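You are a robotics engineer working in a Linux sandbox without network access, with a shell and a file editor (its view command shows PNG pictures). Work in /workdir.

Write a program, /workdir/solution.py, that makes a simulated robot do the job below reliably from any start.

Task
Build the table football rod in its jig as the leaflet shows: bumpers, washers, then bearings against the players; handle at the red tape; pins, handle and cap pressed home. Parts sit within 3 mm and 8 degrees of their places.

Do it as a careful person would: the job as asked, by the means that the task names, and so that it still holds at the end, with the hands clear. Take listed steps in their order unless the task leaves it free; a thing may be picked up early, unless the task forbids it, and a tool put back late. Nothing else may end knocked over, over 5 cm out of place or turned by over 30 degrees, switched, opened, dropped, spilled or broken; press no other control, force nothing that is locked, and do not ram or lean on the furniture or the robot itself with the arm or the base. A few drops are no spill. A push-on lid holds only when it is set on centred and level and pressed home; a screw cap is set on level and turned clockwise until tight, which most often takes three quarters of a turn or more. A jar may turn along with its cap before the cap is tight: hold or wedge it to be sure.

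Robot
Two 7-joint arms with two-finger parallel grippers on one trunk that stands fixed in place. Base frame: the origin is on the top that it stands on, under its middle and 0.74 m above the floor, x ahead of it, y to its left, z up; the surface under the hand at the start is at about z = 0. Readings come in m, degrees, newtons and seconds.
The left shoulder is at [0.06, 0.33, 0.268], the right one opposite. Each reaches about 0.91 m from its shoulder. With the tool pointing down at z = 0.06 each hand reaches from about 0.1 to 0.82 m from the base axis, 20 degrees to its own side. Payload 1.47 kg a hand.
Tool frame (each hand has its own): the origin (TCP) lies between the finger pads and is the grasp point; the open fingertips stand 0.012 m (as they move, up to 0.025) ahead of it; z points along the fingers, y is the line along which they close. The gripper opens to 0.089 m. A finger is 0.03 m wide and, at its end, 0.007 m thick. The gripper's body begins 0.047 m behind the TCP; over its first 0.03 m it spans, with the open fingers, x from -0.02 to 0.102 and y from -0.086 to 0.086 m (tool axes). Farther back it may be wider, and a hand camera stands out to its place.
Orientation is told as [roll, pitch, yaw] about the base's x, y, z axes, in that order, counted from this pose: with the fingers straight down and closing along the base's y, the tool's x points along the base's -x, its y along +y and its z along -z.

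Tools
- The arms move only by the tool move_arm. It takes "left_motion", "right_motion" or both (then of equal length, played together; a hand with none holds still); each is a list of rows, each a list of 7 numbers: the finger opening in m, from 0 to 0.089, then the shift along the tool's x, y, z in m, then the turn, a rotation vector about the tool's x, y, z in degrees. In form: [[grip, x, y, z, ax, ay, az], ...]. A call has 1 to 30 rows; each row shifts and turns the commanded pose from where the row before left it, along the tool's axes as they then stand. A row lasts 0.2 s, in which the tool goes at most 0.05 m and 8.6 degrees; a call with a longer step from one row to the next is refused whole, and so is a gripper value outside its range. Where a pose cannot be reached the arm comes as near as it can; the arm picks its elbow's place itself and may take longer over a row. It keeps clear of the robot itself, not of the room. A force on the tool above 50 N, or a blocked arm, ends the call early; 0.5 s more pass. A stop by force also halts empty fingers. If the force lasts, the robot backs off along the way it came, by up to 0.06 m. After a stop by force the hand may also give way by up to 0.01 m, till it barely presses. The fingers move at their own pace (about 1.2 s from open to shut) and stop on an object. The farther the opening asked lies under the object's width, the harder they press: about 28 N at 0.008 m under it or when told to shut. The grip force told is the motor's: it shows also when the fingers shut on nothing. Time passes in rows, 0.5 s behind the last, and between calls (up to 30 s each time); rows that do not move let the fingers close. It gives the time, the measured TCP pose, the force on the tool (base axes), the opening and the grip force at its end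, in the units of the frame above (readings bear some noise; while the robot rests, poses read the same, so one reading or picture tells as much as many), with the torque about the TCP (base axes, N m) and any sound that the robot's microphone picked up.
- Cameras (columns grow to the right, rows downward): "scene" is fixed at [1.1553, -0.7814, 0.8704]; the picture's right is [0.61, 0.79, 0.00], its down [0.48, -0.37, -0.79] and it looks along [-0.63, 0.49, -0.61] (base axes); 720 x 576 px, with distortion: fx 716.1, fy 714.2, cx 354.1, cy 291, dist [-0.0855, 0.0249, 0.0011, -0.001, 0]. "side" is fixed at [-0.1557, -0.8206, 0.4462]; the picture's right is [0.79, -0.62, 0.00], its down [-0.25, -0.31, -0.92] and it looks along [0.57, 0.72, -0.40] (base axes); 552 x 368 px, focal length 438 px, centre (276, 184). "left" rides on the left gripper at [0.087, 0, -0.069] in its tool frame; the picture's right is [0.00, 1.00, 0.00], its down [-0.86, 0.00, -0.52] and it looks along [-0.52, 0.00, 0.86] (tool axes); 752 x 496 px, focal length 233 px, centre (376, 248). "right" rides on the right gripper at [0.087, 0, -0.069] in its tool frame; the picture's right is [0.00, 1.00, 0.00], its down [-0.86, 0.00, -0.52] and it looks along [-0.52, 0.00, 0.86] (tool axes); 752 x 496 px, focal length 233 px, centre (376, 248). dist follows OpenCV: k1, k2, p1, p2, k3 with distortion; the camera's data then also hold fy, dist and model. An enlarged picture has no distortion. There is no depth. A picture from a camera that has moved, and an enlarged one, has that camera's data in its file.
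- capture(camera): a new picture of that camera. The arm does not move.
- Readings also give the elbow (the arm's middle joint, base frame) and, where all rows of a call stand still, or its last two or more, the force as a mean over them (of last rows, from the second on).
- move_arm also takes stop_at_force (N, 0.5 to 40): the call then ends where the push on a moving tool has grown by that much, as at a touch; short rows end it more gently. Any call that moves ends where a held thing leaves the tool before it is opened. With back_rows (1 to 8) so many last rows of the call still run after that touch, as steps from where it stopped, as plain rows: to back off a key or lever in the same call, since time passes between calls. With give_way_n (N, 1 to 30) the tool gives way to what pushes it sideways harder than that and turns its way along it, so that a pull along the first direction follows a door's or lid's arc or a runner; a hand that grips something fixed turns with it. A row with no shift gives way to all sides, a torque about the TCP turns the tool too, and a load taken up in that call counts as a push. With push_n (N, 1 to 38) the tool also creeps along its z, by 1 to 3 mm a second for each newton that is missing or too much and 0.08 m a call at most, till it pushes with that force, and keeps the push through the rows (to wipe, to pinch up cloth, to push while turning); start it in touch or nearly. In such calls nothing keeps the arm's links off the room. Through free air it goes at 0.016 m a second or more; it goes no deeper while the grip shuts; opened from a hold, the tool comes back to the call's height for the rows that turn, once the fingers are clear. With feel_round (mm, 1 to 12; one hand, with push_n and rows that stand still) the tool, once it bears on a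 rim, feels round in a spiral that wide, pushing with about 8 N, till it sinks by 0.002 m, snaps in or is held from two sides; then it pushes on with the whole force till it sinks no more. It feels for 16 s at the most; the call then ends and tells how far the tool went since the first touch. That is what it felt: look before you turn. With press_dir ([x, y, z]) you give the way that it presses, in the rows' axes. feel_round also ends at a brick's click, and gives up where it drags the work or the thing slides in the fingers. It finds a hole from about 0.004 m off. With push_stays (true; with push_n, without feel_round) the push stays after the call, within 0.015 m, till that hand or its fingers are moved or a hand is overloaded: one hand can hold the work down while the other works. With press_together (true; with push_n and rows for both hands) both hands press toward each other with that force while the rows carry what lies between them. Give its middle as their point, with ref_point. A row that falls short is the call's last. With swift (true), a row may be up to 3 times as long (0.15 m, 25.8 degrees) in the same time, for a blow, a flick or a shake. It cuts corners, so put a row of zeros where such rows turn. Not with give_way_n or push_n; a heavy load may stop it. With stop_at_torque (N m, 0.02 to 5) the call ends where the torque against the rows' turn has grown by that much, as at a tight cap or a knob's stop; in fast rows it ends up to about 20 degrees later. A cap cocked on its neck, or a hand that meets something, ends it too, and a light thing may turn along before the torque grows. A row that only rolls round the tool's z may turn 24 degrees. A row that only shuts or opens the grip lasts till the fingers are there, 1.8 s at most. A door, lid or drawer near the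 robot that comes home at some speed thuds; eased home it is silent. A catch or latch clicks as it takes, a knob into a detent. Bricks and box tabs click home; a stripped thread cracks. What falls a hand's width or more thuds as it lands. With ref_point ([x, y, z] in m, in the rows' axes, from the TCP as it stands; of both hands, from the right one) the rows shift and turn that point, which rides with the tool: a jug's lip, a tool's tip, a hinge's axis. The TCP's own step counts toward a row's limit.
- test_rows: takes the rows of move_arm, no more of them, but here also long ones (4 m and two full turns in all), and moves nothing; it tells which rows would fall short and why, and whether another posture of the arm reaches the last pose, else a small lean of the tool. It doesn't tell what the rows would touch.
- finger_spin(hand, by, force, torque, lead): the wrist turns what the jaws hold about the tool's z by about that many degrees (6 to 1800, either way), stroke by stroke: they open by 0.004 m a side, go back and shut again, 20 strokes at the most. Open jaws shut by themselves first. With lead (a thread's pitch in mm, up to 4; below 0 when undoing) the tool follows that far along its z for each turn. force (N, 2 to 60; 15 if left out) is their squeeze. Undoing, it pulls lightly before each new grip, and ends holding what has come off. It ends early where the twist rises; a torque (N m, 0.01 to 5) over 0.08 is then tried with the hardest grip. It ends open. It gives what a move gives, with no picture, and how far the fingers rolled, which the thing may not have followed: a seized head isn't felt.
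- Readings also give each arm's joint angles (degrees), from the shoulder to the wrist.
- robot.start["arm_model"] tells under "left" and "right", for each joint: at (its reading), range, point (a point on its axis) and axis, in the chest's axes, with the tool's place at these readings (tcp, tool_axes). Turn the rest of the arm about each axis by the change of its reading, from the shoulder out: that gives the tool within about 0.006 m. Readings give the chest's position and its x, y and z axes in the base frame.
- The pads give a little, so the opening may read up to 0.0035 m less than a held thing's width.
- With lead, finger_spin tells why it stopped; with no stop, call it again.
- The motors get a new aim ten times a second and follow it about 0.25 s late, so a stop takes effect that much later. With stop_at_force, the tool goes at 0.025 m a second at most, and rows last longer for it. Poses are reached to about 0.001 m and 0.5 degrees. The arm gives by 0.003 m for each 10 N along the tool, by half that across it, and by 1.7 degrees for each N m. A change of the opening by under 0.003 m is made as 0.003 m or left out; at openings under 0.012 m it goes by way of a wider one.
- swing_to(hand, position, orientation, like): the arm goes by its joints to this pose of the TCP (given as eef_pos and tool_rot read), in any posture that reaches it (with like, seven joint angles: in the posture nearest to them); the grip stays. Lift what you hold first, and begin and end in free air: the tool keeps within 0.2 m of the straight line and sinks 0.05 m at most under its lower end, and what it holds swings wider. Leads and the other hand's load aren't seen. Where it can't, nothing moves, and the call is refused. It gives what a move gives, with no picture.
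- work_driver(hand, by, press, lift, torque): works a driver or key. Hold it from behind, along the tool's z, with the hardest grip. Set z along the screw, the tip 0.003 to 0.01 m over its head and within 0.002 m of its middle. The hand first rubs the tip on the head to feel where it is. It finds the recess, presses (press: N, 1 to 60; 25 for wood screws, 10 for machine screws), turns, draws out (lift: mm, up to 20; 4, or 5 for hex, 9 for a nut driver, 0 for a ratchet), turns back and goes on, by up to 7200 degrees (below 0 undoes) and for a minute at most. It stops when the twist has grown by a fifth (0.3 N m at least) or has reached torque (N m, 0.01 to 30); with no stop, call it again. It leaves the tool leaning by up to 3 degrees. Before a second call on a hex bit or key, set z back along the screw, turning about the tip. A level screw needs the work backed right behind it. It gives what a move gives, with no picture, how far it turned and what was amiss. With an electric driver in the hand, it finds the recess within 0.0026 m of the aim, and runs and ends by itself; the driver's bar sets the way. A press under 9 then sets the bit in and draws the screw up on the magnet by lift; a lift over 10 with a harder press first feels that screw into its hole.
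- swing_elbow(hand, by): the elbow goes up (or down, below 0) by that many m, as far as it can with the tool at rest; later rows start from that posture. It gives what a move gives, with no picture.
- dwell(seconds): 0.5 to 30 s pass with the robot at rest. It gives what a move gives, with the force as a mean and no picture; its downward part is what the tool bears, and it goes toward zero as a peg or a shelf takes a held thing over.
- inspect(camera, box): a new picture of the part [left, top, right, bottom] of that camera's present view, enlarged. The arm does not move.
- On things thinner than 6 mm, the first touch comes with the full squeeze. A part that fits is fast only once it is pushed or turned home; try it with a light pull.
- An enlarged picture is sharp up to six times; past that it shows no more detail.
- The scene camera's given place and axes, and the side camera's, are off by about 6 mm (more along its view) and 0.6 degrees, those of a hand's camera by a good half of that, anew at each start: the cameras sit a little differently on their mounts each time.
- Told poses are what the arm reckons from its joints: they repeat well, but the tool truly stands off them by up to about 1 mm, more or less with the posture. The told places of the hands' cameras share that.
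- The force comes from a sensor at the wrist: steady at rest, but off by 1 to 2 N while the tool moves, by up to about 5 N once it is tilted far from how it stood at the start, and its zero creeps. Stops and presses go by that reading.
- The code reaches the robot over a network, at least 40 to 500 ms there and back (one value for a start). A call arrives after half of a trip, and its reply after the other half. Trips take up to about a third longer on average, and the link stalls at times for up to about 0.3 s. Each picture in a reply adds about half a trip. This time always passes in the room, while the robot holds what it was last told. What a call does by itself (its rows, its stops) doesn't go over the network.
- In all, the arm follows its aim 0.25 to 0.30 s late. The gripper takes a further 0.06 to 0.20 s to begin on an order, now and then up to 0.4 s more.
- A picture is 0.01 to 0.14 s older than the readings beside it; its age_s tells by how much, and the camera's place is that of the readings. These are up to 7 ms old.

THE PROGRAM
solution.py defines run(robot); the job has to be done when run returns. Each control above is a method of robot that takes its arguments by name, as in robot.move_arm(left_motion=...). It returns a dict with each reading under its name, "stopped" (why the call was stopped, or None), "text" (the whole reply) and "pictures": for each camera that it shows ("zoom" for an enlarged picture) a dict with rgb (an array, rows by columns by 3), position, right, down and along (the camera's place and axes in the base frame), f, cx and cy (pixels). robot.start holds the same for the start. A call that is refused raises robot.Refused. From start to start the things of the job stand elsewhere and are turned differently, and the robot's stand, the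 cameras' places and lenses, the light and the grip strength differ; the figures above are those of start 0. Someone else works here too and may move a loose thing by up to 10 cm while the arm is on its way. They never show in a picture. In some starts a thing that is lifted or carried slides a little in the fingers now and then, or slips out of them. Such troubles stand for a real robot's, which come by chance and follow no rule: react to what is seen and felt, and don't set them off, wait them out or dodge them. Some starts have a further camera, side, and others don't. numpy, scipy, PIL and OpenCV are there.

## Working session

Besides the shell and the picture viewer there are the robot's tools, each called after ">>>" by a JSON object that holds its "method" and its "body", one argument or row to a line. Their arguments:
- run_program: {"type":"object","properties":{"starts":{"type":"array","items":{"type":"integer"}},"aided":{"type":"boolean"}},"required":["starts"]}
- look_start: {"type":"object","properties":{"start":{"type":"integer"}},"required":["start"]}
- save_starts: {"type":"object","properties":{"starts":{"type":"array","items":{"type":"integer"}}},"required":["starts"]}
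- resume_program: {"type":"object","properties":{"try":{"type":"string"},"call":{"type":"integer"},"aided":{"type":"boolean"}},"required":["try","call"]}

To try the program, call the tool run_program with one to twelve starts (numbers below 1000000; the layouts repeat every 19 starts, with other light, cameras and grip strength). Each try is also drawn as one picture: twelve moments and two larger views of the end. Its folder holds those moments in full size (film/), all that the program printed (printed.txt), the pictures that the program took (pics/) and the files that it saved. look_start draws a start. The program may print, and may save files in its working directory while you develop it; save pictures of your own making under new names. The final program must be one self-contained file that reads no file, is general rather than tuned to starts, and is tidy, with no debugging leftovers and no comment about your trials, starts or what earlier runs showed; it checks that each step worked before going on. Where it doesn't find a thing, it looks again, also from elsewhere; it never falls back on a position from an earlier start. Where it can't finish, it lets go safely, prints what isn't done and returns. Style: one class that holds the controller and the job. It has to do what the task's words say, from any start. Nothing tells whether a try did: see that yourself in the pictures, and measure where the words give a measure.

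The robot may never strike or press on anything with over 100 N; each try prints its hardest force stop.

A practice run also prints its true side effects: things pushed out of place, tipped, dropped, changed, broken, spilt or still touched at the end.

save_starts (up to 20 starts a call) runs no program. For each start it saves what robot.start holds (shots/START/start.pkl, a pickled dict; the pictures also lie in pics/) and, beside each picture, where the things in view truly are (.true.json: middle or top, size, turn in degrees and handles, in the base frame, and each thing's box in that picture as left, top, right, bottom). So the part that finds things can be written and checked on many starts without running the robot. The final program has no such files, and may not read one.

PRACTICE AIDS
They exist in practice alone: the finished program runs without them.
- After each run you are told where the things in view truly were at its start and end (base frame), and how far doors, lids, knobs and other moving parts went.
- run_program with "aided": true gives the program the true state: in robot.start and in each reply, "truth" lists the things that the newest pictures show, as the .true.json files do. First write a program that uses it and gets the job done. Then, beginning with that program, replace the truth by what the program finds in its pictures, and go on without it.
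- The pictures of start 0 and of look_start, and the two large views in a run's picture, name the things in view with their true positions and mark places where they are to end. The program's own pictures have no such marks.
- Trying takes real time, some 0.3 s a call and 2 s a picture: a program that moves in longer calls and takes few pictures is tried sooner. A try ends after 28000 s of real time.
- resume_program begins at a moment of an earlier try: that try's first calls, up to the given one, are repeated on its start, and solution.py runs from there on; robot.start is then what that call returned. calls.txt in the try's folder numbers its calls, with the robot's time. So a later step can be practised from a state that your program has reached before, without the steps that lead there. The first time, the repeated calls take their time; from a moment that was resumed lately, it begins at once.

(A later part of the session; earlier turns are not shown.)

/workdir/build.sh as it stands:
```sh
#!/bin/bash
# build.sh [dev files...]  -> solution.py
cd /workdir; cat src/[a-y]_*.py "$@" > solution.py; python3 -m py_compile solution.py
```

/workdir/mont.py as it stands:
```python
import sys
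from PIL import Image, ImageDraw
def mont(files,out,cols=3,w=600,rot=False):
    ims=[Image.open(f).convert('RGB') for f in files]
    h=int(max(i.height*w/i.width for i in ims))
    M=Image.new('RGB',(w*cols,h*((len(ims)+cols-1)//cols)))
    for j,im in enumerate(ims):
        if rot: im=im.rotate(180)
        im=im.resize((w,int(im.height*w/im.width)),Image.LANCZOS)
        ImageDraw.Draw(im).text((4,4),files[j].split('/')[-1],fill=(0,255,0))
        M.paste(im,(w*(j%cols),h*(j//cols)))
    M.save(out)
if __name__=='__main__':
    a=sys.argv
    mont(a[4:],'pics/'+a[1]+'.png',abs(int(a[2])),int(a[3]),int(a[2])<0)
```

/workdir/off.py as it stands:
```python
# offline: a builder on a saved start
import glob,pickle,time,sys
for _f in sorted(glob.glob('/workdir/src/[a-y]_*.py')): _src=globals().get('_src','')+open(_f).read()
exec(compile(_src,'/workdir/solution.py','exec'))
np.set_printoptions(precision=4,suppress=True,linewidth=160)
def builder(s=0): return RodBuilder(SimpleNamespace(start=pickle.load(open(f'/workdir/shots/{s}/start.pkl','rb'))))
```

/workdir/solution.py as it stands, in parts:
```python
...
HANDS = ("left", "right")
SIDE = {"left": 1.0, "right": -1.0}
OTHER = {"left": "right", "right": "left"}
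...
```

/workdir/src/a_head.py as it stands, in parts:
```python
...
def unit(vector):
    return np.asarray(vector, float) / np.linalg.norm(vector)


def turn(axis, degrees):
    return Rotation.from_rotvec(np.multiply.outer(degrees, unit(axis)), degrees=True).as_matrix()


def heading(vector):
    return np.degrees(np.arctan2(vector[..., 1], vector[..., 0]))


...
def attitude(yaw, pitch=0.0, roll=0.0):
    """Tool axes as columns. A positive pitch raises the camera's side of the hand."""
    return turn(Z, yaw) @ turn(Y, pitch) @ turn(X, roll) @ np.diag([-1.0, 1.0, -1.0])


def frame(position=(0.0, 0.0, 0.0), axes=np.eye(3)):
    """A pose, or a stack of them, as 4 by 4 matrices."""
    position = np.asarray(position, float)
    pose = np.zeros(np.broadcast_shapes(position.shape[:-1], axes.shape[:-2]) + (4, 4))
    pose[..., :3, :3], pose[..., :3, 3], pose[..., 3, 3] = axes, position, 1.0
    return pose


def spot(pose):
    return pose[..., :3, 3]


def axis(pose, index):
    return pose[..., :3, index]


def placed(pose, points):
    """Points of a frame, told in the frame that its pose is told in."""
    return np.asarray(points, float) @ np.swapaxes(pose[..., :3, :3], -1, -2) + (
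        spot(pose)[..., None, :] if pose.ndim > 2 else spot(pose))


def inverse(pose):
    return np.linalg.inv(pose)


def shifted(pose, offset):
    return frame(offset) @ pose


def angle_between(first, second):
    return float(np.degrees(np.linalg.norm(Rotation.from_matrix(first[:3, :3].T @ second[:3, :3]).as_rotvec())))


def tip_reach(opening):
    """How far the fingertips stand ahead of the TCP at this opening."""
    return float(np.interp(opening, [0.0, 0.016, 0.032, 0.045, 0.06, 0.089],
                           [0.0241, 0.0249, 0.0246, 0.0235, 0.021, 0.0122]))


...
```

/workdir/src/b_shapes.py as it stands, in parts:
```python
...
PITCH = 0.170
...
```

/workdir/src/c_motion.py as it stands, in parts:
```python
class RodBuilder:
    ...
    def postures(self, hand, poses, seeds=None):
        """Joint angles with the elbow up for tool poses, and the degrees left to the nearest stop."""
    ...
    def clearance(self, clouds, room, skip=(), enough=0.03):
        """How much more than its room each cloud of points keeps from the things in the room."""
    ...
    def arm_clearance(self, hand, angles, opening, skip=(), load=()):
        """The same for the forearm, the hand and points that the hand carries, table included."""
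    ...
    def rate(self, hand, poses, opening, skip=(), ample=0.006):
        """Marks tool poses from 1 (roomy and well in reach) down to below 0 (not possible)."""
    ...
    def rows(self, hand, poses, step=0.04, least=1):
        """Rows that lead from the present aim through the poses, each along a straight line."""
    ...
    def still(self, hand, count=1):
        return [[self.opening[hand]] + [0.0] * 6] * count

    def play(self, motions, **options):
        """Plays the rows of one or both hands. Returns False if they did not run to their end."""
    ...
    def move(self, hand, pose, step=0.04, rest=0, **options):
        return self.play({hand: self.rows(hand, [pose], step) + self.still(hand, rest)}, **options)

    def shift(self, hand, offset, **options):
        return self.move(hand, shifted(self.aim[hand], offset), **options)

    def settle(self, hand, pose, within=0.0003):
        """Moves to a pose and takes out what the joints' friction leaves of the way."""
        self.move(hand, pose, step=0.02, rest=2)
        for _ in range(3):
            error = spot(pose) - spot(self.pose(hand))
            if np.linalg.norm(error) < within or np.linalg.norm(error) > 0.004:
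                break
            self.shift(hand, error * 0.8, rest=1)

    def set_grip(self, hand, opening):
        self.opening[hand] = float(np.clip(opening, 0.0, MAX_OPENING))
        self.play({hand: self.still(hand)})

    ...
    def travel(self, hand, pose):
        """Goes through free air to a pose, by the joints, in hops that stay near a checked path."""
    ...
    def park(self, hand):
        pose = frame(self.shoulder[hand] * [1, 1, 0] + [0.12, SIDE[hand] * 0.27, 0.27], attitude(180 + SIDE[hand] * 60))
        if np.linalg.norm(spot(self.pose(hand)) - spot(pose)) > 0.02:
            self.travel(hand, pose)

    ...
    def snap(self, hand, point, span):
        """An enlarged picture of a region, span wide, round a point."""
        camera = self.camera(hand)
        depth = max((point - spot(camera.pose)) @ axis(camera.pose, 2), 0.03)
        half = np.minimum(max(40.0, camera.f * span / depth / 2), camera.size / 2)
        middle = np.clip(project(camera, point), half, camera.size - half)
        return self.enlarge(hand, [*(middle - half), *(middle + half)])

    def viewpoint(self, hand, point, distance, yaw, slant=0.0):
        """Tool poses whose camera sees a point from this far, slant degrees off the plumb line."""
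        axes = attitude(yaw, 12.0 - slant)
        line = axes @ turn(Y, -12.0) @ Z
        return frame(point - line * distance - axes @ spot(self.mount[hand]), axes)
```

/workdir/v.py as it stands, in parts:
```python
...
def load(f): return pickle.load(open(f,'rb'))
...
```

```bash
cd /workdir && cat > src/e_handling.py <<'E'

    # ------------------------------------------------------------------ taking and setting down

    def all_of(self, kind):
        return [thing for thing in self.things if thing.kind == kind]

    def grasps(self, thing):
        """Ways to hold a thing: the tool's pose in its frame, its width there, and a demerit.

        Those that are not exact serve only to carry the thing to a better place."""
        ways = []
        lying = frame(spot(thing.pose), turn(Z, heading(axis(thing.pose, 0))))
        for yaw, width, height, depth, floor, pitches, demerit, exact in GRIPS[thing.kind]:
            middle = placed(thing.pose, Z * height * MM)
            for side in (0.0, 180.0):
                for pitch in pitches:
                    axes = lying[:3, :3] @ attitude(yaw + side, pitch)
                    corner = 0.011 * abs(np.sin(np.radians(pitch)))
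                    sunk = min(depth * MM, (middle[2] - floor * MM - corner) / np.cos(np.radians(pitch)))
                    pose = frame(middle - axes[:, 2] * (tip_reach(width * MM) - sunk), axes)
                    ways.append(SimpleNamespace(pose=inverse(thing.pose) @ pose, width=width * MM, exact=exact,
                                                demerit=demerit + abs(pitch - pitches[0]) / 150))
        return ways

    def marks(self, thing, ways, poses, gap, skip=()):
        """Marks for holding a thing at some poses, by hand, pose and way to hold it."""
        marks = np.zeros((len(HANDS), len(poses), len(ways)))
        for width in {way.width for way in ways}:
            chosen = [index for index, way in enumerate(ways) if way.width == width]
            tools = (np.asarray(poses)[:, None] @ np.array([ways[index].pose for index in chosen])).reshape(-1, 4, 4)
            for row, hand in enumerate(HANDS):
                low = self.rate(hand, tools, width + gap, (thing, *skip))
                high = (self.postures(hand, shifted(tools, Z * HOVER))[1] - 3.0) / 10.0
                marks[row][:, chosen] = np.minimum(low, high).reshape(len(poses), -1)
        return marks - [way.demerit for way in ways] * (marks > 0) * marks

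    def relay_poses(self, thing):
        """Poses on open table, within both arms' reach, at which a thing can be put down."""
        ground = np.stack(np.meshgrid(np.arange(0.14, 0.23, 0.02), np.arange(-0.1, 0.101, 0.02), [0.012]), -1)
        ground = ground.reshape(-1, 3) + self.chest * [1, 1, 0]
        free = self.clearance(ground[:, None], 0.0, (thing,), enough=0.08)
        place = ground[np.argmax(free - 0.05 * np.abs(ground[:, 1]))]
        place[2] = REST_HEIGHT[thing.kind] * MM
        upright = turn(Z, -heading(axis(thing.pose, 0))) @ thing.pose[:3, :3]
        return frame(place, turn(Z, np.arange(0.0, 360.0, 30.0)) @ upright)

    def plan(self, thing, goals, skip=()):
        """Picks a hand, a way to hold the thing and a goal; or a place on the way, if none suits."""
        ways = self.grasps(thing)
        exact = np.array([way.exact for way in ways])
        here = self.marks(thing, ways, [thing.pose], 0.008)
        there = np.full((len(HANDS), len(goals), len(ways)), -1.0)
        there[:, :, exact] = self.marks(thing, [way for way in ways if way.exact], goals, 0.004, skip)
        there -= np.array([abs(axis(goal, 2)[2] - axis(goals[0], 2)[2]) for goal in goals])[:, None] * 0.3
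        both = np.minimum(here, there) + 0.1 * (here + there) * (np.minimum(here, there) > 0)
        direct = True
        if both.max() < 0.45:
            relays = self.relay_poses(thing)
            between = self.marks(thing, ways, relays, 0.012)
            onward = np.minimum(between, there.max(1, keepdims=True)).max((0, 2))
            staged = np.minimum(np.minimum(here, between), onward[:, None]) + 0.1 * (here + between + onward[:, None])
            if staged.max() > both.max() + 0.35 or both.max() <= 0:
                both, goals, direct = staged, relays, False
        row, goal, way = np.unravel_index(np.argmax(both), both.shape)
        return SimpleNamespace(hand=HANDS[row], way=ways[way], goal=goals[goal], direct=direct, mark=both.max())

    def pick(self, hand, thing, way):
        """Takes a thing and lifts it. Returns False if it has to be planned anew."""
        self.park(OTHER[hand])
        planned = thing.pose
        tool = thing.pose @ way.pose
        angles = self.postures(hand, tool[None])[0]
        gaps = (0.024, 0.018, 0.012, 0.008, 0.005)
        gap = next((gap for gap in gaps if self.arm_clearance(hand, angles, way.width + gap, (thing,))[0] > 0.003), gaps[-1])
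        self.set_grip(hand, way.width + gap)
        self.travel(hand, shifted(tool, Z * HOVER))
        if not self.look_at(hand, thing):
            return False
        if np.linalg.norm(spot(thing.pose) - spot(planned)) > 0.012 or angle_between(thing.pose, planned) > 15:
            return False
        tool = thing.pose @ way.pose
        self.settle(hand, shifted(tool, Z * 0.03))
        self.shift(hand, -Z * 0.03, step=0.005, rest=1, stop_at_force=6.0)
        if spot(self.pose(hand))[2] > spot(tool)[2] + 0.003:
            self.move(hand, shifted(tool, Z * HOVER))
            return False
        self.settle(hand, tool)
        self.set_grip(hand, way.width - SQUEEZE.get(thing.kind, 0.008))
        self.held[hand] = thing, inverse(thing.pose) @ self.pose(hand)
        self.shift(hand, Z * 0.012, step=0.006)
        self.shift(hand, Z * (HOVER - 0.012), step=0.02, rest=1)
        if abs(self.width(hand) - way.width) > 0.005:
            self.move(hand, shifted(tool, Z * 0.001), step=0.005, stop_at_force=4.0)
            self.release(hand, way.width + gap)
            return False
        return True

    def release(self, hand, opening, away=Z * HOVER):
        """Opens the fingers and takes the hand away."""
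        if self.held[hand]:
            thing, grasp = self.held[hand]
            thing.pose = self.pose(hand) @ inverse(grasp)
        self.held[hand] = None
        self.set_grip(hand, opening)
        self.shift(hand, unit(away) * 0.015, step=0.008)
        self.shift(hand, away - unit(away) * 0.015)

    def carry(self, hand, pose):
        """Brings the held thing to a pose in free air."""
        return self.travel(hand, pose @ self.held[hand][1])

    def lower(self, hand, goal, force=3.0):
        """Lowers the held thing onto its place. Returns how far above it the thing stays."""
        tool = goal @ self.held[hand][1]
        self.settle(hand, shifted(tool, Z * 0.012))
        self.shift(hand, -Z * 0.015, step=0.002, rest=1, stop_at_force=force)
        return spot(self.pose(hand))[2] - spot(tool)[2]

    def fetch(self, thing, goals, skip=()):
        """Gets the thing into a hand that can bring it to one of the goals."""
        for _ in range(8):
            plan = self.plan(thing, goals, skip)
            print(thing.kind, plan.hand, plan.direct, round(plan.mark, 2))
            if plan.mark <= 0:
                break
            if not self.pick(plan.hand, thing, plan.way):
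                continue
            self.look_in_hand(plan.hand)
            if plan.direct:
                return plan.hand, plan.goal
            self.carry(plan.hand, shifted(plan.goal, Z * HOVER))
            self.lower(plan.hand, plan.goal, 2.0)
            self.release(plan.hand, plan.way.width + 0.012)
        raise RuntimeError(f"could not take the {thing.kind}")
E
cat >> src/b_shapes.py <<'E'
# Ways to take a part that lies with its x level: the closing line's turn from its y, its width there,
# the height of the gripped spot, how far the tips pass it, the least height of the tips over the
# table (all mm), the hand's pitches, a demerit, and whether the part then sits exactly in the jaws.
LEANS = (0, -15, 15, -30, 30)
GRIPS = {
    "player": [(0, 40, 10, 7, 1.5, LEANS, 0.0, True)],
    "chest": [(0, 30, 12, 3.2, 8.8, (0,), 0.0, True), (0, 40, 5, 4, 1, LEANS, 0.1, False),
              (90, 40, 7, 5, 1, LEANS, 0.1, False)],
    "pin": [(0, 12, 0, 5, 0.8, (-8, 0, -15), 0.0, True), (0, 12, 0, 5, 0.8, (15, 25, -25), 0.1, False),
            (25, 12, 0, 5, 0.8, (0, 15, -15, 25, -25), 0.2, False),
            (-25, 12, 0, 5, 0.8, (0, 15, -15, 25, -25), 0.2, False)],
    "bumper": [(0, 26, 0, 6, 1.5, LEANS, 0.0, True)],
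    "washer": [(0, 29, 0, 7, 1.5, LEANS, 0.0, True)],
    "bearing": [(0, 39, 0, 9, 1.5, LEANS, 0.0, True)],
    "cap": [(0, 22, 0, 5, 1.5, LEANS, 0.0, True)],
    "handle": [(0, 30, 0, 7, 1.5, LEANS, 0.0, True)],
}
REST_HEIGHT = {"player": 0, "chest": 0, "pin": 6, "bumper": 13, "washer": 14.5, "bearing": 19.5, "cap": 11,
               "handle": 15}
SQUEEZE = {"bumper": 0.003}
HOVER = 0.05

E
cat > dev.py <<'E'

import pickle, os, sys, time, traceback
np.set_printoptions(precision=4,suppress=True,linewidth=160)
class Proxy:
    def __init__(s,robot,start):
        s.r=robot; s.start=start; s.f=open('log.txt','a'); s.n=0; s.Refused=robot.Refused; s.truth={}; s.pics=[]
    def log(s,*a): print(*a,file=s.f,flush=True)
    def __getattr__(s,name):
        fn=getattr(s.r,name)
        def call(**k):
            s.n+=1
            try: r=fn(**k)
            except s.r.Refused as e:
                s.log(s.n,name,'REFUSED',e); raise
            if 'truth' in r: s.truth=r['truth']
            who='<'.join(f.name for f in traceback.extract_stack()[-2:-7:-1] if f.name not in('run','<module>'))
            if name=='inspect': s.log(s.n,'inspect',k['camera'],who); return r
            if 'time' not in r: return r
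            hs=[h for h in HANDS if k.get('hand')==h or h+'_motion' in k] or HANDS
            opt={a:b for a,b in k.items() if a not in('left_motion','right_motion','hand','position','orientation','like')}
            s.log(s.n,'%.0fs'%r['time'],who,opt or '',*['%s p%s r%s F%s w%.1f/%.0f'%(h[0].upper(),np.round(np.array(r[h+'_eef_pos'])*1e3,1).tolist(),r[h+'_tool_rot'],r[h+'_contact_force'],r[h+'_grip_width']*1e3,r[h+'_grasp_force']) for h in hs],
                  ('q%s'%np.round(r[hs[0]+'_joint angles']).astype(int).tolist() if name=='swing_to' else ''), 'STOP '+str(r['stopped'])[:150] if r['stopped'] else '',
                  ' | '.join(l[:260] for l in r['text'].split('\n') if not l.startswith(('left_','right_','chest','time')) and l.strip() and not r['stopped']))
            return r
        return call
def dump(b,name):
    d={k:v for k,v in b.__dict__.items() if k!='robot'}
    pickle.dump((b.robot.start,d,b.robot.n),open(name+'.pkl','wb')); b.robot.log('CHECKPOINT',name,b.robot.n)
def restore(cls,robot,path):
    start,d,n=pickle.load(open(path,'rb')); b=cls.__new__(cls); b.__dict__.update(d); b.robot=Proxy(robot,start); b.robot.n=n; return b
E
cat > dev_a.py <<'E'
NAMES={'football player':'player','player chest':'chest','push pin':'pin','rod bumper':'bumper','rod washer':'washer','rod bearing':'bearing','end cap':'cap','player rod':'rod'}
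def from_truth(t):
    k=NAMES[t['name']]; c=np.array(t['centre'])
    if k=='player':
        R=turn(Z,t['yaw']+90); return k,frame(c*[1,1,0]+R[:,0]*.014,R)
    if k=='chest': return k,frame(c*[1,1,0],turn(Z,t['yaw']+90))
    if k=='pin':
        R=turn(Z,t['yaw']+180)@turn(Y,8); p=c-R[:,0]*.014; p[2]=.0062; return k,frame(p,R)
    return k,frame(c,turn(Z,-90 if k=='cap' else 90))
class Dev(RodBuilder):
    def setup(s):
        import json,glob
        T={}
        for f in glob.glob('/workdir/shots/0/pics/*.true.json'):
            for t in json.load(open(f))['things']: T[(t['name'],tuple(t['centre']))]=t
        for t in T.values():
            if t['name'] in NAMES:
                k,p=from_truth(t); s.things.append(SimpleNamespace(kind=k,pose=p))
        c=-.07
        for k,p in (('jig',[.31,c,0]),('tray',[.439,c-.317,0]),('pin block',[.41,c-.065,0]),('rest',[.188,c-.292,0]),('rest',[.188,c+.292,0])):
            s.things.append(SimpleNamespace(kind=k,pose=frame(p)))
        s.things.append(SimpleNamespace(kind='handle',pose=frame([.405,c-.399,.021],turn(Z,90))))
        R=turn(Y,29.3); s.walls.append((frame(np.array([.592,c+.012,.132])+R[:,0]*.05,R),np.array([.05,.208,.152])))
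    def keep(s,hand,name,point,span=.12):
        v=s.snap(hand,point,span); s.count=getattr(s,'count',0)+1
        pickle.dump((v,s.robot.truth,s.pose(hand),s.width(hand)),open('v%02d_%s.pkl'%(s.count,name),'wb')); cv2.imwrite('v%02d_%s.png'%(s.count,name),v.rgb[...,::-1])
        s.robot.log('  pic',s.count,name,[(t['name'],t['centre'],t['yaw'],t['tilt']) for t in s.robot.truth if np.linalg.norm(np.array(t['centre'])-point)<.03])
    def look_at(s,hand,thing):
        s.keep(hand,'at_'+thing.kind,spot(thing.pose)); return True
    def look_in_hand(s,hand):
        t,g=s.held[hand]; s.keep(hand,'in_'+t.kind,spot(s.pose(hand)@inverse(g)),.09)
def run(robot):
    b=Dev(Proxy(robot,robot.start)); b.setup()
    jig=b.all_of('jig')[0]
    for y,p in zip((-PITCH,0,PITCH),sorted(b.all_of('player'),key=lambda t:spot(t.pose)[1])):
        goal=jig.pose@frame([0,y,.030])
        hand,goal=b.fetch(p,[goal])
        b.carry(hand,shifted(goal,Z*HOVER)); b.keep(hand,'over_pocket',spot(goal))
        r=b.lower(hand,goal); print('left over',r)
        b.release(hand,.052); b.keep(hand,'placed',spot(goal))
    dump(b,'players')
E
./build.sh dev.py dev_a.py; python3 - <<'E'
exec(open('/workdir/off.py').read())
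exec(open('/workdir/dev.py').read());exec(open('/workdir/dev_a.py').read())
b=Dev(SimpleNamespace(start=pickle.load(open('/workdir/shots/0/start.pkl','rb')))); b.setup()
jig=b.all_of('jig')[0]
for t in b.things: print(t.kind,spot(t.pose),heading(axis(t.pose,0)).round())
for y,p in zip((-PITCH,0,PITCH),sorted(b.all_of('player'),key=lambda t:spot(t.pose)[1])):
    t=time.time(); pl=b.plan(p,[jig.pose@frame([0,y,.030])]); print(pl.hand,pl.direct,pl.mark,time.time()-t)
E
```

```text
player [0.3108 0.1934 0.    ] 10.0
chest [ 0.409 -0.06   0.   ] -110.0
player [0.404  0.2685 0.    ] -2.0
chest [0.125 0.084 0.   ] -115.0
player [0.3799 0.3635 0.    ] 6.0
chest [ 0.454 -0.184  0.   ] 169.0
rod [ 0.188 -0.07   0.022] 90.0
bumper [ 0.405 -0.27   0.019] 90.0
bumper [ 0.473 -0.27   0.019] 90.0
washer [ 0.405 -0.318  0.021] 90.0
washer [ 0.473 -0.318  0.021] 90.0
bearing [ 0.405 -0.366  0.025] 90.0
bearing [ 0.473 -0.366  0.025] 90.0
cap [ 0.473 -0.439  0.017] -90.0
pin [ 0.5582 -0.3163  0.0062] -7.0
pin [ 0.6177 -0.3519  0.0062] -119.0
jig [ 0.31 -0.07  0.  ] 0.0
tray [ 0.439 -0.387  0.   ] 0.0
pin block [ 0.41  -0.135  0.   ] 0.0
rest [ 0.188 -0.362  0.   ] 0.0
rest [0.188 0.222 0.   ] 0.0
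handle [ 0.405 -0.469  0.021] 90.0
left True 0.9287776029972008 0.17850685119628906
right True 0.9505784798227791 0.16443634033203125
left True 0.9505784796642995 0.15976881980895996
```

>>> {"method": "run_program", "body": {
  "starts": [0],
  "aided": true
}}

```text
start 0: the program ran to its end; ended at 122 s after 91 calls; force stops 0; side effects: none; picture: runs/012_start0/film.png
truly, at the start (base frame, m): football player middle [0.297, 0.191, 0.013], turned -80.0 degrees; player chest middle [0.409, -0.06, 0.007], turned 160.0 degrees; football player middle [0.39, 0.269, 0.013], turned -92.0 degrees; player chest middle [0.125, 0.084, 0.007], turned 155.0 degrees; football player middle [0.366, 0.362, 0.013], turned -84.0 degrees; player chest middle [0.454, -0.184, 0.007], turned 79.0 degrees; player rod middle [0.188, -0.07, 0.022], turned 90.0 degrees; rod bumper middle [0.405, -0.27, 0.019], turned 90.0 degrees; rod bumper middle [0.473, -0.27, 0.019], turned 90.0 degrees; rod washer middle [0.405, -0.318, 0.021], turned 90.0 degrees; rod washer middle [0.473, -0.318, 0.021], turned 90.0 degrees; rod bearing middle [0.405, -0.366, 0.025], turned -126.0 degrees; rod bearing middle [0.473, -0.366, 0.025], turned -126.0 degrees; end cap middle [0.473, -0.439, 0.017], turned -90.0 degrees; push pin middle [0.572, -0.318, 0.004], turned 173.0 degrees; push pin middle [0.611, -0.364, 0.004], turned 61.0 degrees
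truly, at the end (base frame, m): football player middle [0.296, -0.24, 0.047], turned -90.0 degrees; player chest middle [0.409, -0.06, 0.007], turned 160.0 degrees; football player middle [0.296, -0.07, 0.046], turned -88.0 degrees; player chest middle [0.125, 0.084, 0.007], turned 155.0 degrees; football player middle [0.296, 0.1, 0.043], turned -90.0 degrees; player chest middle [0.454, -0.184, 0.007], turned 79.0 degrees; player rod middle [0.188, -0.07, 0.022], turned 90.0 degrees; rod bumper middle [0.405, -0.27, 0.019], turned 90.0 degrees; rod bumper middle [0.473, -0.27, 0.019], turned 90.0 degrees; rod washer middle [0.405, -0.318, 0.021], turned 90.0 degrees; rod washer middle [0.473, -0.318, 0.021], turned 90.0 degrees; rod bearing middle [0.405, -0.366, 0.025], turned -126.0 degrees; rod bearing middle [0.473, -0.366, 0.025], turned -126.0 degrees; end cap middle [0.473, -0.439, 0.017], turned -90.0 degrees; push pin middle [0.572, -0.318, 0.004], turned 173.0 degrees; push pin middle [0.611, -0.364, 0.004], turned 61.0 degrees
player left True 0.93
left over 0.0046
player right True 0.95
left over 0.005500000000000005
player left True 0.95
left over 9.999999999999593e-05
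```

```bash
cd /workdir && head -40 runs/012_start0/log.txt | cut -c1-330; ls runs/012_start0; python3 mont.py m0 4 480 runs/012_start0/v0[1-8]*.png
```

```text
1 2s swing<travel<park<pick<fetch  R p[383.9, -434.2, 289.4] r[2.2, 0.4, -79.4] F[0.2, 0.2, 0.1] w88.8/0 q[22, -35, -32, 133, -17, 76, -102]  
2 4s swing<travel<park<pick<fetch  R p[294.3, -538.6, 288.9] r[1.2, 2.1, -159.2] F[0.4, 0.1, -0.2] w88.8/0 q[-21, -36, -17, 138, -9, 75, -53]  
3 6s swing<travel<park<pick<fetch  R p[180.1, -600.2, 269.7] r[0.2, -0.1, 119.8] F[-0.1, 0.3, -0.2] w88.8/0 q[-67, -36, 1, 142, 0, 74, -6]  
4 7s play<set_grip<pick<fetch  L p[383.7, 79.5, 304.3] r[0.0, 0.0, 0.0] F[-0.2, 0.1, 0.1] w64.1/0   left joints allow a turn about the tool's z of: [40.0, -320.0]
5 9s swing<travel<pick<fetch  L p[311.0, 193.8, 76.9] r[0.1, -0.1, 9.9] F[0.0, 0.2, -0.1] w64.1/0 q[29, -20, -1, 165, -1, 35, -141]  
6 inspect left enlarge<snap<keep<look_at<pick
  pic 1 at_player [('football player', [0.297, 0.191, 0.013], -80.0, 0)]
7 11s play<move<settle<pick<fetch  L p[310.2, 193.8, 57.4] r[0.2, -0.1, 9.9] F[-0.1, 0.1, -0.2] w64.1/0   left joints allow a turn about the tool's z of: [40.0, -360.0]
8 12s play<move<shift<settle<pick  L p[311.3, 193.2, 56.5] r[0.2, -0.1, 9.9] F[0.1, 0.3, -0.2] w64.1/0   left joints allow a turn about the tool's z of: [40.0, -360.0]
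9 13s play<move<shift<settle<pick  L p[311.2, 193.2, 56.5] r[0.2, -0.1, 9.9] F[0.1, 0.4, -0.2] w64.1/0   left joints allow a turn about the tool's z of: [40.0, -360.0]
10 14s play<move<shift<settle<pick  L p[310.4, 193.9, 57.4] r[0.2, -0.1, 9.9] F[0.1, 0.4, -0.1] w64.1/0   left joints allow a turn about the tool's z of: [40.0, -360.0]
11 16s play<move<shift<pick<fetch {'stop_at_force': 6.0} L p[310.0, 194.1, 26.9] r[0.2, -0.1, 9.9] F[0.0, 0.2, -0.4] w64.1/0   left joints allow a turn about the tool's z of: [40.0, -350.0]
12 17s play<move<settle<pick<fetch  L p[311.1, 193.5, 26.9] r[0.2, -0.1, 9.9] F[0.0, -0.3, -0.4] w64.1/0   left joints allow a turn about the tool's z of: [40.0, -350.0]
13 18s play<move<shift<settle<pick  L p[311.1, 193.5, 26.9] r[0.2, -0.1, 9.9] F[0.0, -0.1, -0.5] w64.1/0   left joints allow a turn about the tool's z of: [40.0, -350.0]
14 19s play<move<shift<settle<pick  L p[310.1, 192.7, 26.8] r[0.2, -0.1, 9.9] F[-0.1, 0.2, -0.3] w64.1/0   left joints allow a turn about the tool's z of: [40.0, -350.0]
15 20s play<move<shift<settle<pick  L p[310.9, 193.5, 26.8] r[0.2, -0.1, 9.9] F[0.0, 0.3, -0.4] w64.1/0   left joints allow a turn about the tool's z of: [40.0, -350.0]
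16 22s play<set_grip<pick<fetch  L p[310.9, 193.5, 26.8] r[0.2, -0.1, 9.9] F[0.0, 0.3, -0.1] w40.1/19   left joints allow a turn about the tool's z of: [40.0, -350.0]
17 23s play<move<shift<pick<fetch  L p[310.7, 193.6, 39.0] r[0.2, -0.1, 9.9] F[-0.1, -0.3, -0.5] w40.1/20   left joints allow a turn about the tool's z of: [40.0, -350.0]
18 24s play<move<shift<pick<fetch  L p[309.8, 194.2, 77.3] r[0.2, -0.1, 9.9] F[0.1, 0.0, -0.5] w40.1/20   left joints allow a turn about the tool's z of: [80.0, -360.0]
19 inspect left enlarge<snap<keep<look_in_hand<fetch
  pic 2 in_player [('football player', [0.296, 0.191, 0.063], -80.0, 0)]
20 27s swing<travel<carry  L p[379.6, -15.1, 121.4] r[0.5, -0.5, 5.0] F[0.0, 0.0, -0.4] w40.1/20 q[46, 8, 2, 126, -1, 46, -127]  
21 28s swing<travel<carry  L p[310.3, -239.4, 106.1] r[0.1, 0.0, 0.0] F[-0.3, -0.2, -0.9] w40.1/21 q[67, 36, 0, 86, 0, 58, -114]  
22 inspect left enlarge<snap<keep
  pic 3 over_pocket []
23 31s play<move<settle<lower  L p[310.3, -240.3, 68.4] r[0.1, 0.0, 0.1] F[0.1, 0.3, -0.1] w40.1/21   left joints allow a turn about the tool's z of: [80.0, -310.0]
24 32s play<move<shift<settle<lower  L p[310.5, -239.9, 69.8] r[0.1, 0.0, 0.1] F[-0.3, 0.2, -0.4] w40.1/20   left joints allow a turn about the tool's z of: [80.0, -310.0]
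25 33s play<move<shift<settle<lower  L p[310.4, -239.8, 68.2] r[0.1, 0.0, 0.1] F[-0.1, -0.1, -0.2] w40.1/20   left joints allow a turn about the tool's z of: [80.0, -310.0]
26 34s play<move<shift<settle<lower  L p[310.5, -239.8, 68.4] r[0.1, 0.0, 0.1] F[-0.1, 0.0, -0.1] w40.1/20   left joints allow a turn about the tool's z of: [80.0, -310.0]
27 36s play<move<shift<lower {'stop_at_force': 3.0} L p[310.0, -240.6, 61.4] r[0.1, 0.0, 0.1] F[-0.2, -0.1, 0.2] w40.1/20  STOP stopped in row 7 (left hand): the force on the tool changed by as much as was asked; the commanded pose now lies on the row's line, as far along as th 
28 38s play<set_grip<release  L p[309.2, -240.1, 61.6] r[0.1, 0.0, 0.1] F[-0.2, -0.3, -0.2] w52.1/0   left joints allow a turn about the tool's z of: [80.0, -310.0]
29 38s play<move<shift<release  L p[309.3, -240.1, 76.5] r[0.0, 0.0, 0.1] F[0.2, 0.4, -0.2] w52.1/0   left joints allow a turn about the tool's z of: [80.0, -310.0]
30 40s play<move<shift<release  L p[309.6, -240.6, 111.5] r[0.0, 0.0, 0.1] F[0.0, -0.2, 0.0] w52.1/0   left joints allow a turn about the tool's z of: [70.0, -310.0]
31 inspect left enlarge<snap<keep
  pic 4 placed [('football player', [0.296, -0.24, 0.047], -90.0, 7)]
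32 43s swing<travel<park<pick<fetch  L p[550.0, 128.8, 213.4] r[0.0, -0.2, 79.8] F[0.0, 0.1, -0.2] w52.1/0 q[22, 12, 0, 104, 0, 64, -78]  
33 45s swing<travel<park<pick<fetch  L p[444.1, 483.6, 267.4] r[-0.2, -0.1, 159.9] F[-0.1, -0.1, -0.3] w52.1/0 q[-20, -12, -1, 123, 0, 69, -41]  
34 47s swing<travel<park<pick<fetch  L p[180.4, 600.0, 269.8] r[0.2, 0.0, -119.8] F[-0.3, 0.2, -0.2] w52.1/0 q[-67, -36, 0, 142, 1, 74, -6]  
35 48s play<set_grip<pick<fetch  R p[180.6, -600.1, 269.5] r[0.3, -0.1, 120.1] F[0.2, 0.1, -0.1] w64.1/0   right joints allow a turn about the tool's z of: [250.0, -250.0]
36 50s swing<travel<pick<fetch  R p[180.8, -599.2, 419.6] r[0.3, 0.0, 120.1] F[-0.3, 0.1, -0.3] w64.1/0 q[-65, -32, 0, 114, 0, 98, -5]  
calls.txt
film
film.png
log.txt
pics
players.pkl
printed.txt
solution.py
v01_at_player.pkl
v01_at_player.png
v02_in_player.pkl
v02_in_player.png
v03_over_pocket.pkl
v03_over_pocket.png
v04_placed.pkl
v04_placed.png
v05_at_player.pkl
v05_at_player.png
v06_in_player.pkl
v06_in_player.png
v07_over_pocket.pkl
v07_over_pocket.png
v08_placed.pkl
v08_placed.png
v09_at_player.pkl
v09_at_player.png
v10_in_player.pkl
v10_in_player.png
v11_over_pocket.pkl
v11_over_pocket.png
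v12_placed.pkl
v12_placed.png
```

View /workdir/pics/m0.png

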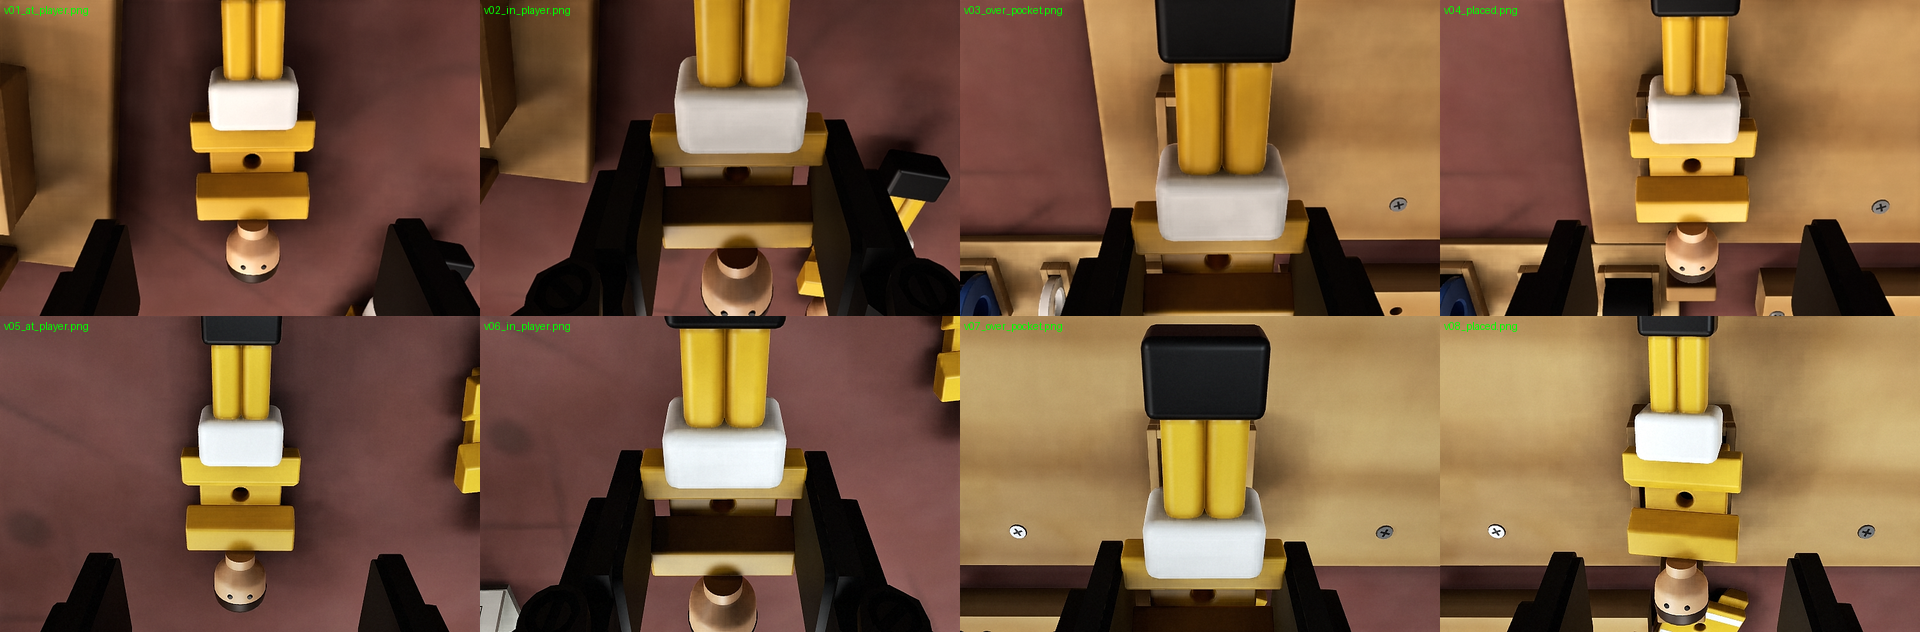

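```bash
cd /workdir && sed -i "s/and l.strip() and not r\['stopped'\]/and l.strip() and 'joints allow' not in l and not r['stopped']/" dev.py && python3 - <<'E'
s=open('/workdir/dev_a.py').read()
open('/workdir/dev_a.py','w').write(s[:s.index('def run(robot)')])
E
cat > dev_r.py <<'E'
def run(robot):
    b=Dev(Proxy(robot,robot.start)); b.setup()
    jig=b.all_of('jig')[0]; L=b.robot.log
    p=sorted(b.all_of('player'),key=lambda t:spot(t.pose)[1])[0]
    goal=jig.pose@frame([0,-PITCH,.030])
    hand,goal=b.fetch(p,[goal])
    b.carry(hand,shifted(goal,Z*HOVER))
    for d in (X,Y,Z):
        o=[]
        for k in [1]*8+[-1]*8:
            b.shift(hand,d*k*.00025,rest=1); o.append(np.round((spot(b.pose(hand))-spot(b.aim[hand]))*1e3,1).tolist())
        L('STEPS',d,o)
    o=[]
    for k in range(6):
        b.play({hand:b.still(hand,3)}); o.append(np.round((spot(b.pose(hand))-spot(b.aim[hand]))*1e3,1).tolist())
    L('STEPS still',o)
    r=b.lower(hand,shifted(goal,[.0015,-.0015,0])); print('left over',r)
    b.play({hand:b.still(hand,2)},push_n=6,feel_round=4); print(b.state['text'][-700:])
    print(spot(b.pose(hand))-spot(goal@b.held[hand][1]))
    b.release(hand,.052); b.keep(hand,'placed',spot(goal))
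E
./build.sh dev.py dev_a.py dev_r.py
```

```text
(no output)
```

>>> {"method": "run_program", "body": {
  "starts": [0],
  "aided": true
}}

```text
start 0: the program ran to its end; ended at 110 s after 83 calls; force stops 0; side effects: none; picture: runs/013_start0/film.png
truly, at the start (base frame, m): football player middle [0.297, 0.191, 0.013], turned -80.0 degrees; player chest middle [0.409, -0.06, 0.007], turned 160.0 degrees; football player middle [0.39, 0.269, 0.013], turned -92.0 degrees; player chest middle [0.125, 0.084, 0.007], turned 155.0 degrees; football player middle [0.366, 0.362, 0.013], turned -84.0 degrees; player chest middle [0.454, -0.184, 0.007], turned 79.0 degrees; player rod middle [0.188, -0.07, 0.022], turned 90.0 degrees; rod bumper middle [0.405, -0.27, 0.019], turned 90.0 degrees; rod bumper middle [0.473, -0.27, 0.019], turned 90.0 degrees; rod washer middle [0.405, -0.318, 0.021], turned 90.0 degrees; rod washer middle [0.473, -0.318, 0.021], turned 90.0 degrees; rod bearing middle [0.405, -0.366, 0.025], turned -126.0 degrees; rod bearing middle [0.473, -0.366, 0.025], turned -126.0 degrees; end cap middle [0.473, -0.439, 0.017], turned -90.0 degrees; push pin middle [0.572, -0.318, 0.004], turned 173.0 degrees; push pin middle [0.611, -0.364, 0.004], turned 61.0 degrees
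truly, at the end (base frame, m): football player middle [0.295, -0.24, 0.043], turned -90.0 degrees; player chest middle [0.409, -0.06, 0.007], turned 160.0 degrees; football player middle [0.39, 0.269, 0.013], turned -92.0 degrees; player chest middle [0.125, 0.084, 0.007], turned 155.0 degrees; football player middle [0.366, 0.362, 0.013], turned -84.0 degrees; player chest middle [0.454, -0.184, 0.007], turned 79.0 degrees; player rod middle [0.188, -0.07, 0.022], turned 90.0 degrees; rod bumper middle [0.405, -0.27, 0.019], turned 90.0 degrees; rod bumper middle [0.473, -0.27, 0.019], turned 90.0 degrees; rod washer middle [0.405, -0.318, 0.021], turned 90.0 degrees; rod washer middle [0.473, -0.318, 0.021], turned 90.0 degrees; rod bearing middle [0.405, -0.366, 0.025], turned -126.0 degrees; rod bearing middle [0.473, -0.366, 0.025], turned -126.0 degrees; end cap middle [0.473, -0.439, 0.017], turned -90.0 degrees; push pin middle [0.572, -0.318, 0.004], turned 173.0 degrees; push pin middle [0.611, -0.364, 0.004], turned 61.0 degrees
player left True 0.93
left over 0.004799999999999999
right_eef_pos: [0.1803, -0.5998, 0.2703]
right_tool_rot: [-0.2, -0.1, 120.1]
right_contact_force: [0.1, 0.5, -0.1]
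right_mean force: [0.05, 0.55, -0.11]
right_ft_torque: [-0.08, 0.01, 0.0]
right_grip_width: 0.0888
right_grasp_force: 0.0
right_joint angles: [-66.6, -36.2, 0.4, 142.0, 0.4, 74.4, -6.4]
right_elbow: [0.0081, -0.2101, 0.535]
left joints allow a turn about the tool's z of: [90.0, -310.0]
the left tool went since the first touch: [-0.0023, 0.0034, -0.0047]
chest position: [0.0002, 0.0002, 0.2681]
chest axes: [[1.0, 0.0, 0.0], [0.0, 1.0, 0.0], [0.0, 0.0, 1.0]]
stopped in row 2 (left hand): it sank and bears again, or is held from two sides; the commanded pose is now the measured one
[-0.0004  0.0004 -0.0001]
```

```bash
cd /workdir && d=$(ls -d runs/* | tail -1); grep STEPS $d/log.txt; tail -8 $d/log.txt | cut -c1-400
```

```text
STEPS [1. 0. 0.] [[-0.5, 1.0, 0.2], [0.1, 0.3, 0.4], [-0.1, 0.3, 0.4], [-0.4, 0.3, 0.4], [-0.0, -0.2, 0.2], [-0.4, -0.2, 0.2], [-0.6, -0.2, 0.2], [-0.9, -0.2, 0.2], [-0.6, -0.2, 0.2], [-0.4, -0.2, 0.2], [-0.1, -0.2, 0.2], [0.1, -0.2, 0.2], [-0.2, 0.4, -0.1], [0.1, 0.4, -0.2], [0.4, 0.4, -0.2], [-0.5, -0.3, -0.2]]
STEPS [0. 1. 0.] [[-0.4, -0.5, -0.2], [0.5, -0.2, -0.5], [0.4, -0.5, -0.4], [0.4, -0.8, -0.4], [0.0, -0.4, -0.6], [0.0, -0.5, 0.4], [0.0, -0.6, 0.3], [0.0, -0.9, 0.3], [-0.1, -0.6, 0.3], [-0.1, -0.4, 0.3], [-0.1, -0.1, 0.3], [0.0, 0.1, 0.3], [0.0, 0.4, 0.3], [0.0, 0.6, 0.3], [-0.2, -0.4, 0.1], [-0.2, -0.2, 0.2]]
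STEPS [0. 0. 1.] [[-0.2, -0.2, -0.0], [-0.2, -0.2, -0.3], [-0.2, -0.2, -0.5], [0.0, -0.3, 0.2], [0.0, -0.2, -0.2], [0.0, -0.2, -0.5], [0.0, -0.2, -0.7], [-0.1, -0.3, 0.1], [-0.1, -0.3, 0.3], [-0.1, -0.3, 0.5], [0.0, -0.3, -0.5], [0.1, -0.3, -0.2], [0.1, -0.3, 0.1], [0.1, -0.3, 0.3], [0.0, -0.3, 0.6], [-0.3, -0.4, -0.6]]
STEPS still [[-0.2, -0.4, -0.4], [-0.3, -0.4, -0.4], [-0.2, -0.4, -0.5], [-0.2, -0.4, -0.4], [-0.3, -0.4, -0.4], [-0.2, -0.4, -0.5]]
77 90s play<move<shift<settle<lower  L p[311.5, -241.5, 68.6] r[0.2, -0.3, -0.1] F[-0.2, 0.2, -0.4] w40.1/20   
78 92s play<move<shift<lower {'stop_at_force': 3.0} L p[311.4, -242.0, 61.5] r[0.2, -0.3, -0.1] F[0.0, -0.4, 0.3] w40.1/20  STOP stopped in row 6 (left hand): the force on the tool changed by as much as was asked; the commanded pose now lies on the row's line, as far along as th 
79 107s play<_run_code<_run_module_as_main {'push_n': 6, 'feel_round': 4} L p[309.5, -239.7, 56.6] r[0.1, -0.3, 0.0] F[0.6, -0.5, 0.6] w40.1/28  STOP stopped in row 2 (left hand): it sank and bears again, or is held from two sides; the commanded pose is now the measured one 
80 108s play<set_grip<release  L p[309.5, -239.6, 56.5] r[0.1, -0.3, 0.0] F[0.2, 0.0, 0.3] w52.1/0   
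81 109s play<move<shift<release  L p[309.8, -239.7, 71.8] r[0.1, -0.3, 0.0] F[-0.5, 0.1, -0.3] w52.1/0   
82 110s play<move<shift<release  L p[309.0, -238.8, 105.1] r[0.1, -0.3, 0.0] F[-0.4, 0.4, -0.5] w52.1/0   
83 inspect left enlarge<snap<keep
  pic 3 placed [('football player', [0.295, -0.24, 0.043], -90.0, 0)]
```

```bash
cd /workdir && python3 - <<'E'
s=open('/workdir/src/c_motion.py').read()
a=s.index('    def settle('); b=s.index('    def set_grip')
s=s[:a]+'''    def settle(self, hand, pose, within=0.0005):
        """Moves to a pose and takes out what the joints' friction leaves of the way."""
        self.move(hand, pose, step=0.02, rest=1)
        for _ in range(6):
            error = spot(pose) - spot(self.pose(hand))
            if np.linalg.norm(error) < within or np.linalg.norm(error) > 0.004:
                break
            self.shift(hand, error * 0.5)

'''+s[b:]
open('/workdir/src/c_motion.py','w').write(s)
E
cat > src/f_job.py <<'E'

    # ------------------------------------------------------------------ the steps of the leaflet

    def station(self, index, z):
        """The pose over one of the jig's three pockets, index -1, 0 or 1."""
        return self.all_of("jig")[0].pose @ frame([0.0, index * PITCH, z])

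    def fit_player(self, player, index):
        hand, goal = self.fetch(player, [self.station(index, 0.030)])
        self.carry(hand, shifted(goal, Z * HOVER))
        if self.lower(hand, goal) > 0.002:
            self.play({hand: self.still(hand, 2)}, push_n=6.0, feel_round=4.0)
        self.release(hand, 0.052)

    def rod_grasps(self, rod, goal):
        """A grasp for each hand that suits the rod's place and its goal."""
        options = {}
        for hand in HANDS:
            ways = []
            for along in np.arange(0.06, 0.39, 0.015):
                for side in (0.0, 180.0):
                    for roll in (0.0, -20.0, 20.0):
                        axes = attitude(side, 0.0, roll)
                        pose = frame(X * SIDE[hand] * along - axes[:, 2] * (tip_reach(0.015) - 0.007), axes)
                        outward = (pose[:3, 0] @ X) * SIDE[hand] > 0
                        ways.append(SimpleNamespace(pose=pose, width=0.015, along=along,
                                                    demerit=abs(roll) / 150 + abs(along - 0.24) + 0.15 * (not outward)))
            marks = self.marks(rod, ways, [rod.pose, goal], 0.014)[HANDS.index(hand)].min(0)
            options[hand] = sorted(zip(marks, ways), key=lambda option: -option[0])
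        pairs = [(min(left[0], right[0]) + 0.1 * (left[0] + right[0]), left[1], right[1])
                 for left in options["left"] for right in options["right"] if left[1].along + right[1].along > 0.3]
        return dict(zip(HANDS, max(pairs, key=lambda pair: pair[0])[1:]))

    def shift_both(self, offset, step=0.02, rest=0, **options):
        return self.play({hand: self.rows(hand, [shifted(self.aim[hand], offset)], step) + self.still(hand, rest)
                          for hand in HANDS}, **options)

    def grip_both(self, opening):
        self.opening = {hand: opening for hand in HANDS}
        self.play({hand: self.still(hand) for hand in HANDS})

    def lay_rod(self):
        rod = self.all_of("rod")[0]
        goal = self.station(0, 0.044) @ frame(axes=turn(Z, 90.0))
        ways = self.rod_grasps(rod, goal)
        for hand in HANDS:
            self.park(hand)
        self.grip_both(0.029)
        for hand in HANDS:
            self.travel(hand, shifted(rod.pose @ ways[hand].pose, Z * HOVER))
        for hand in HANDS:
            self.settle(hand, shifted(rod.pose @ ways[hand].pose, Z * 0.02))
            self.shift(hand, -Z * 0.02, step=0.005, stop_at_force=6.0)
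            self.settle(hand, rod.pose @ ways[hand].pose)
        self.grip_both(0.007)
        self.shift_both(Z * 0.058, step=0.01)
        self.shift_both((spot(goal) - spot(rod.pose)) * [1, 1, 0], step=0.015)
        self.shift_both(Z * (spot(goal)[2] + 0.008 - spot(rod.pose)[2] - 0.058), step=0.01, rest=2)
        self.shift_both(-Z * 0.010, step=0.001, rest=1, stop_at_force=3.0)
        self.grip_both(0.029)
        self.shift_both(Z * HOVER)
        rod.pose = goal

    def fit_chest(self, chest, index):
        hand, goal = self.fetch(chest, [self.station(index, 0.044)], self.all_of("rod") + self.all_of("player"))
        self.carry(hand, shifted(goal, Z * HOVER))
        print("chest", self.lower(hand, goal))
        self.release(hand, 0.04)
E
cat > dev_r.py <<'E'
def run(robot):
    b=Dev(Proxy(robot,robot.start)); b.setup()
    for i,p in zip((-1,0,1),sorted(b.all_of('player'),key=lambda t:spot(t.pose)[1])): b.fit_player(p,i)
    dump(b,'players')
    b.lay_rod()
    for h,i in (('left',1),('right',-1)):
        b.park(OTHER[h]); P=spot(b.station(i,.05))
        b.travel(h,b.viewpoint(h,P,.17,180)); b.keep(h,'rod',P,.08)
    dump(b,'rod')
    for i,p in zip((-1,0,1),sorted(b.all_of('chest'),key=lambda t:spot(t.pose)[1])):
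        b.fit_chest(p,i); h='left' if spot(b.pose('left'))[2]<.2 else 'right'; b.keep(h,'chest_on',spot(p.pose),.08)
    dump(b,'chests')
E
./build.sh dev.py dev_a.py dev_r.py
```

```text
(no output)
```

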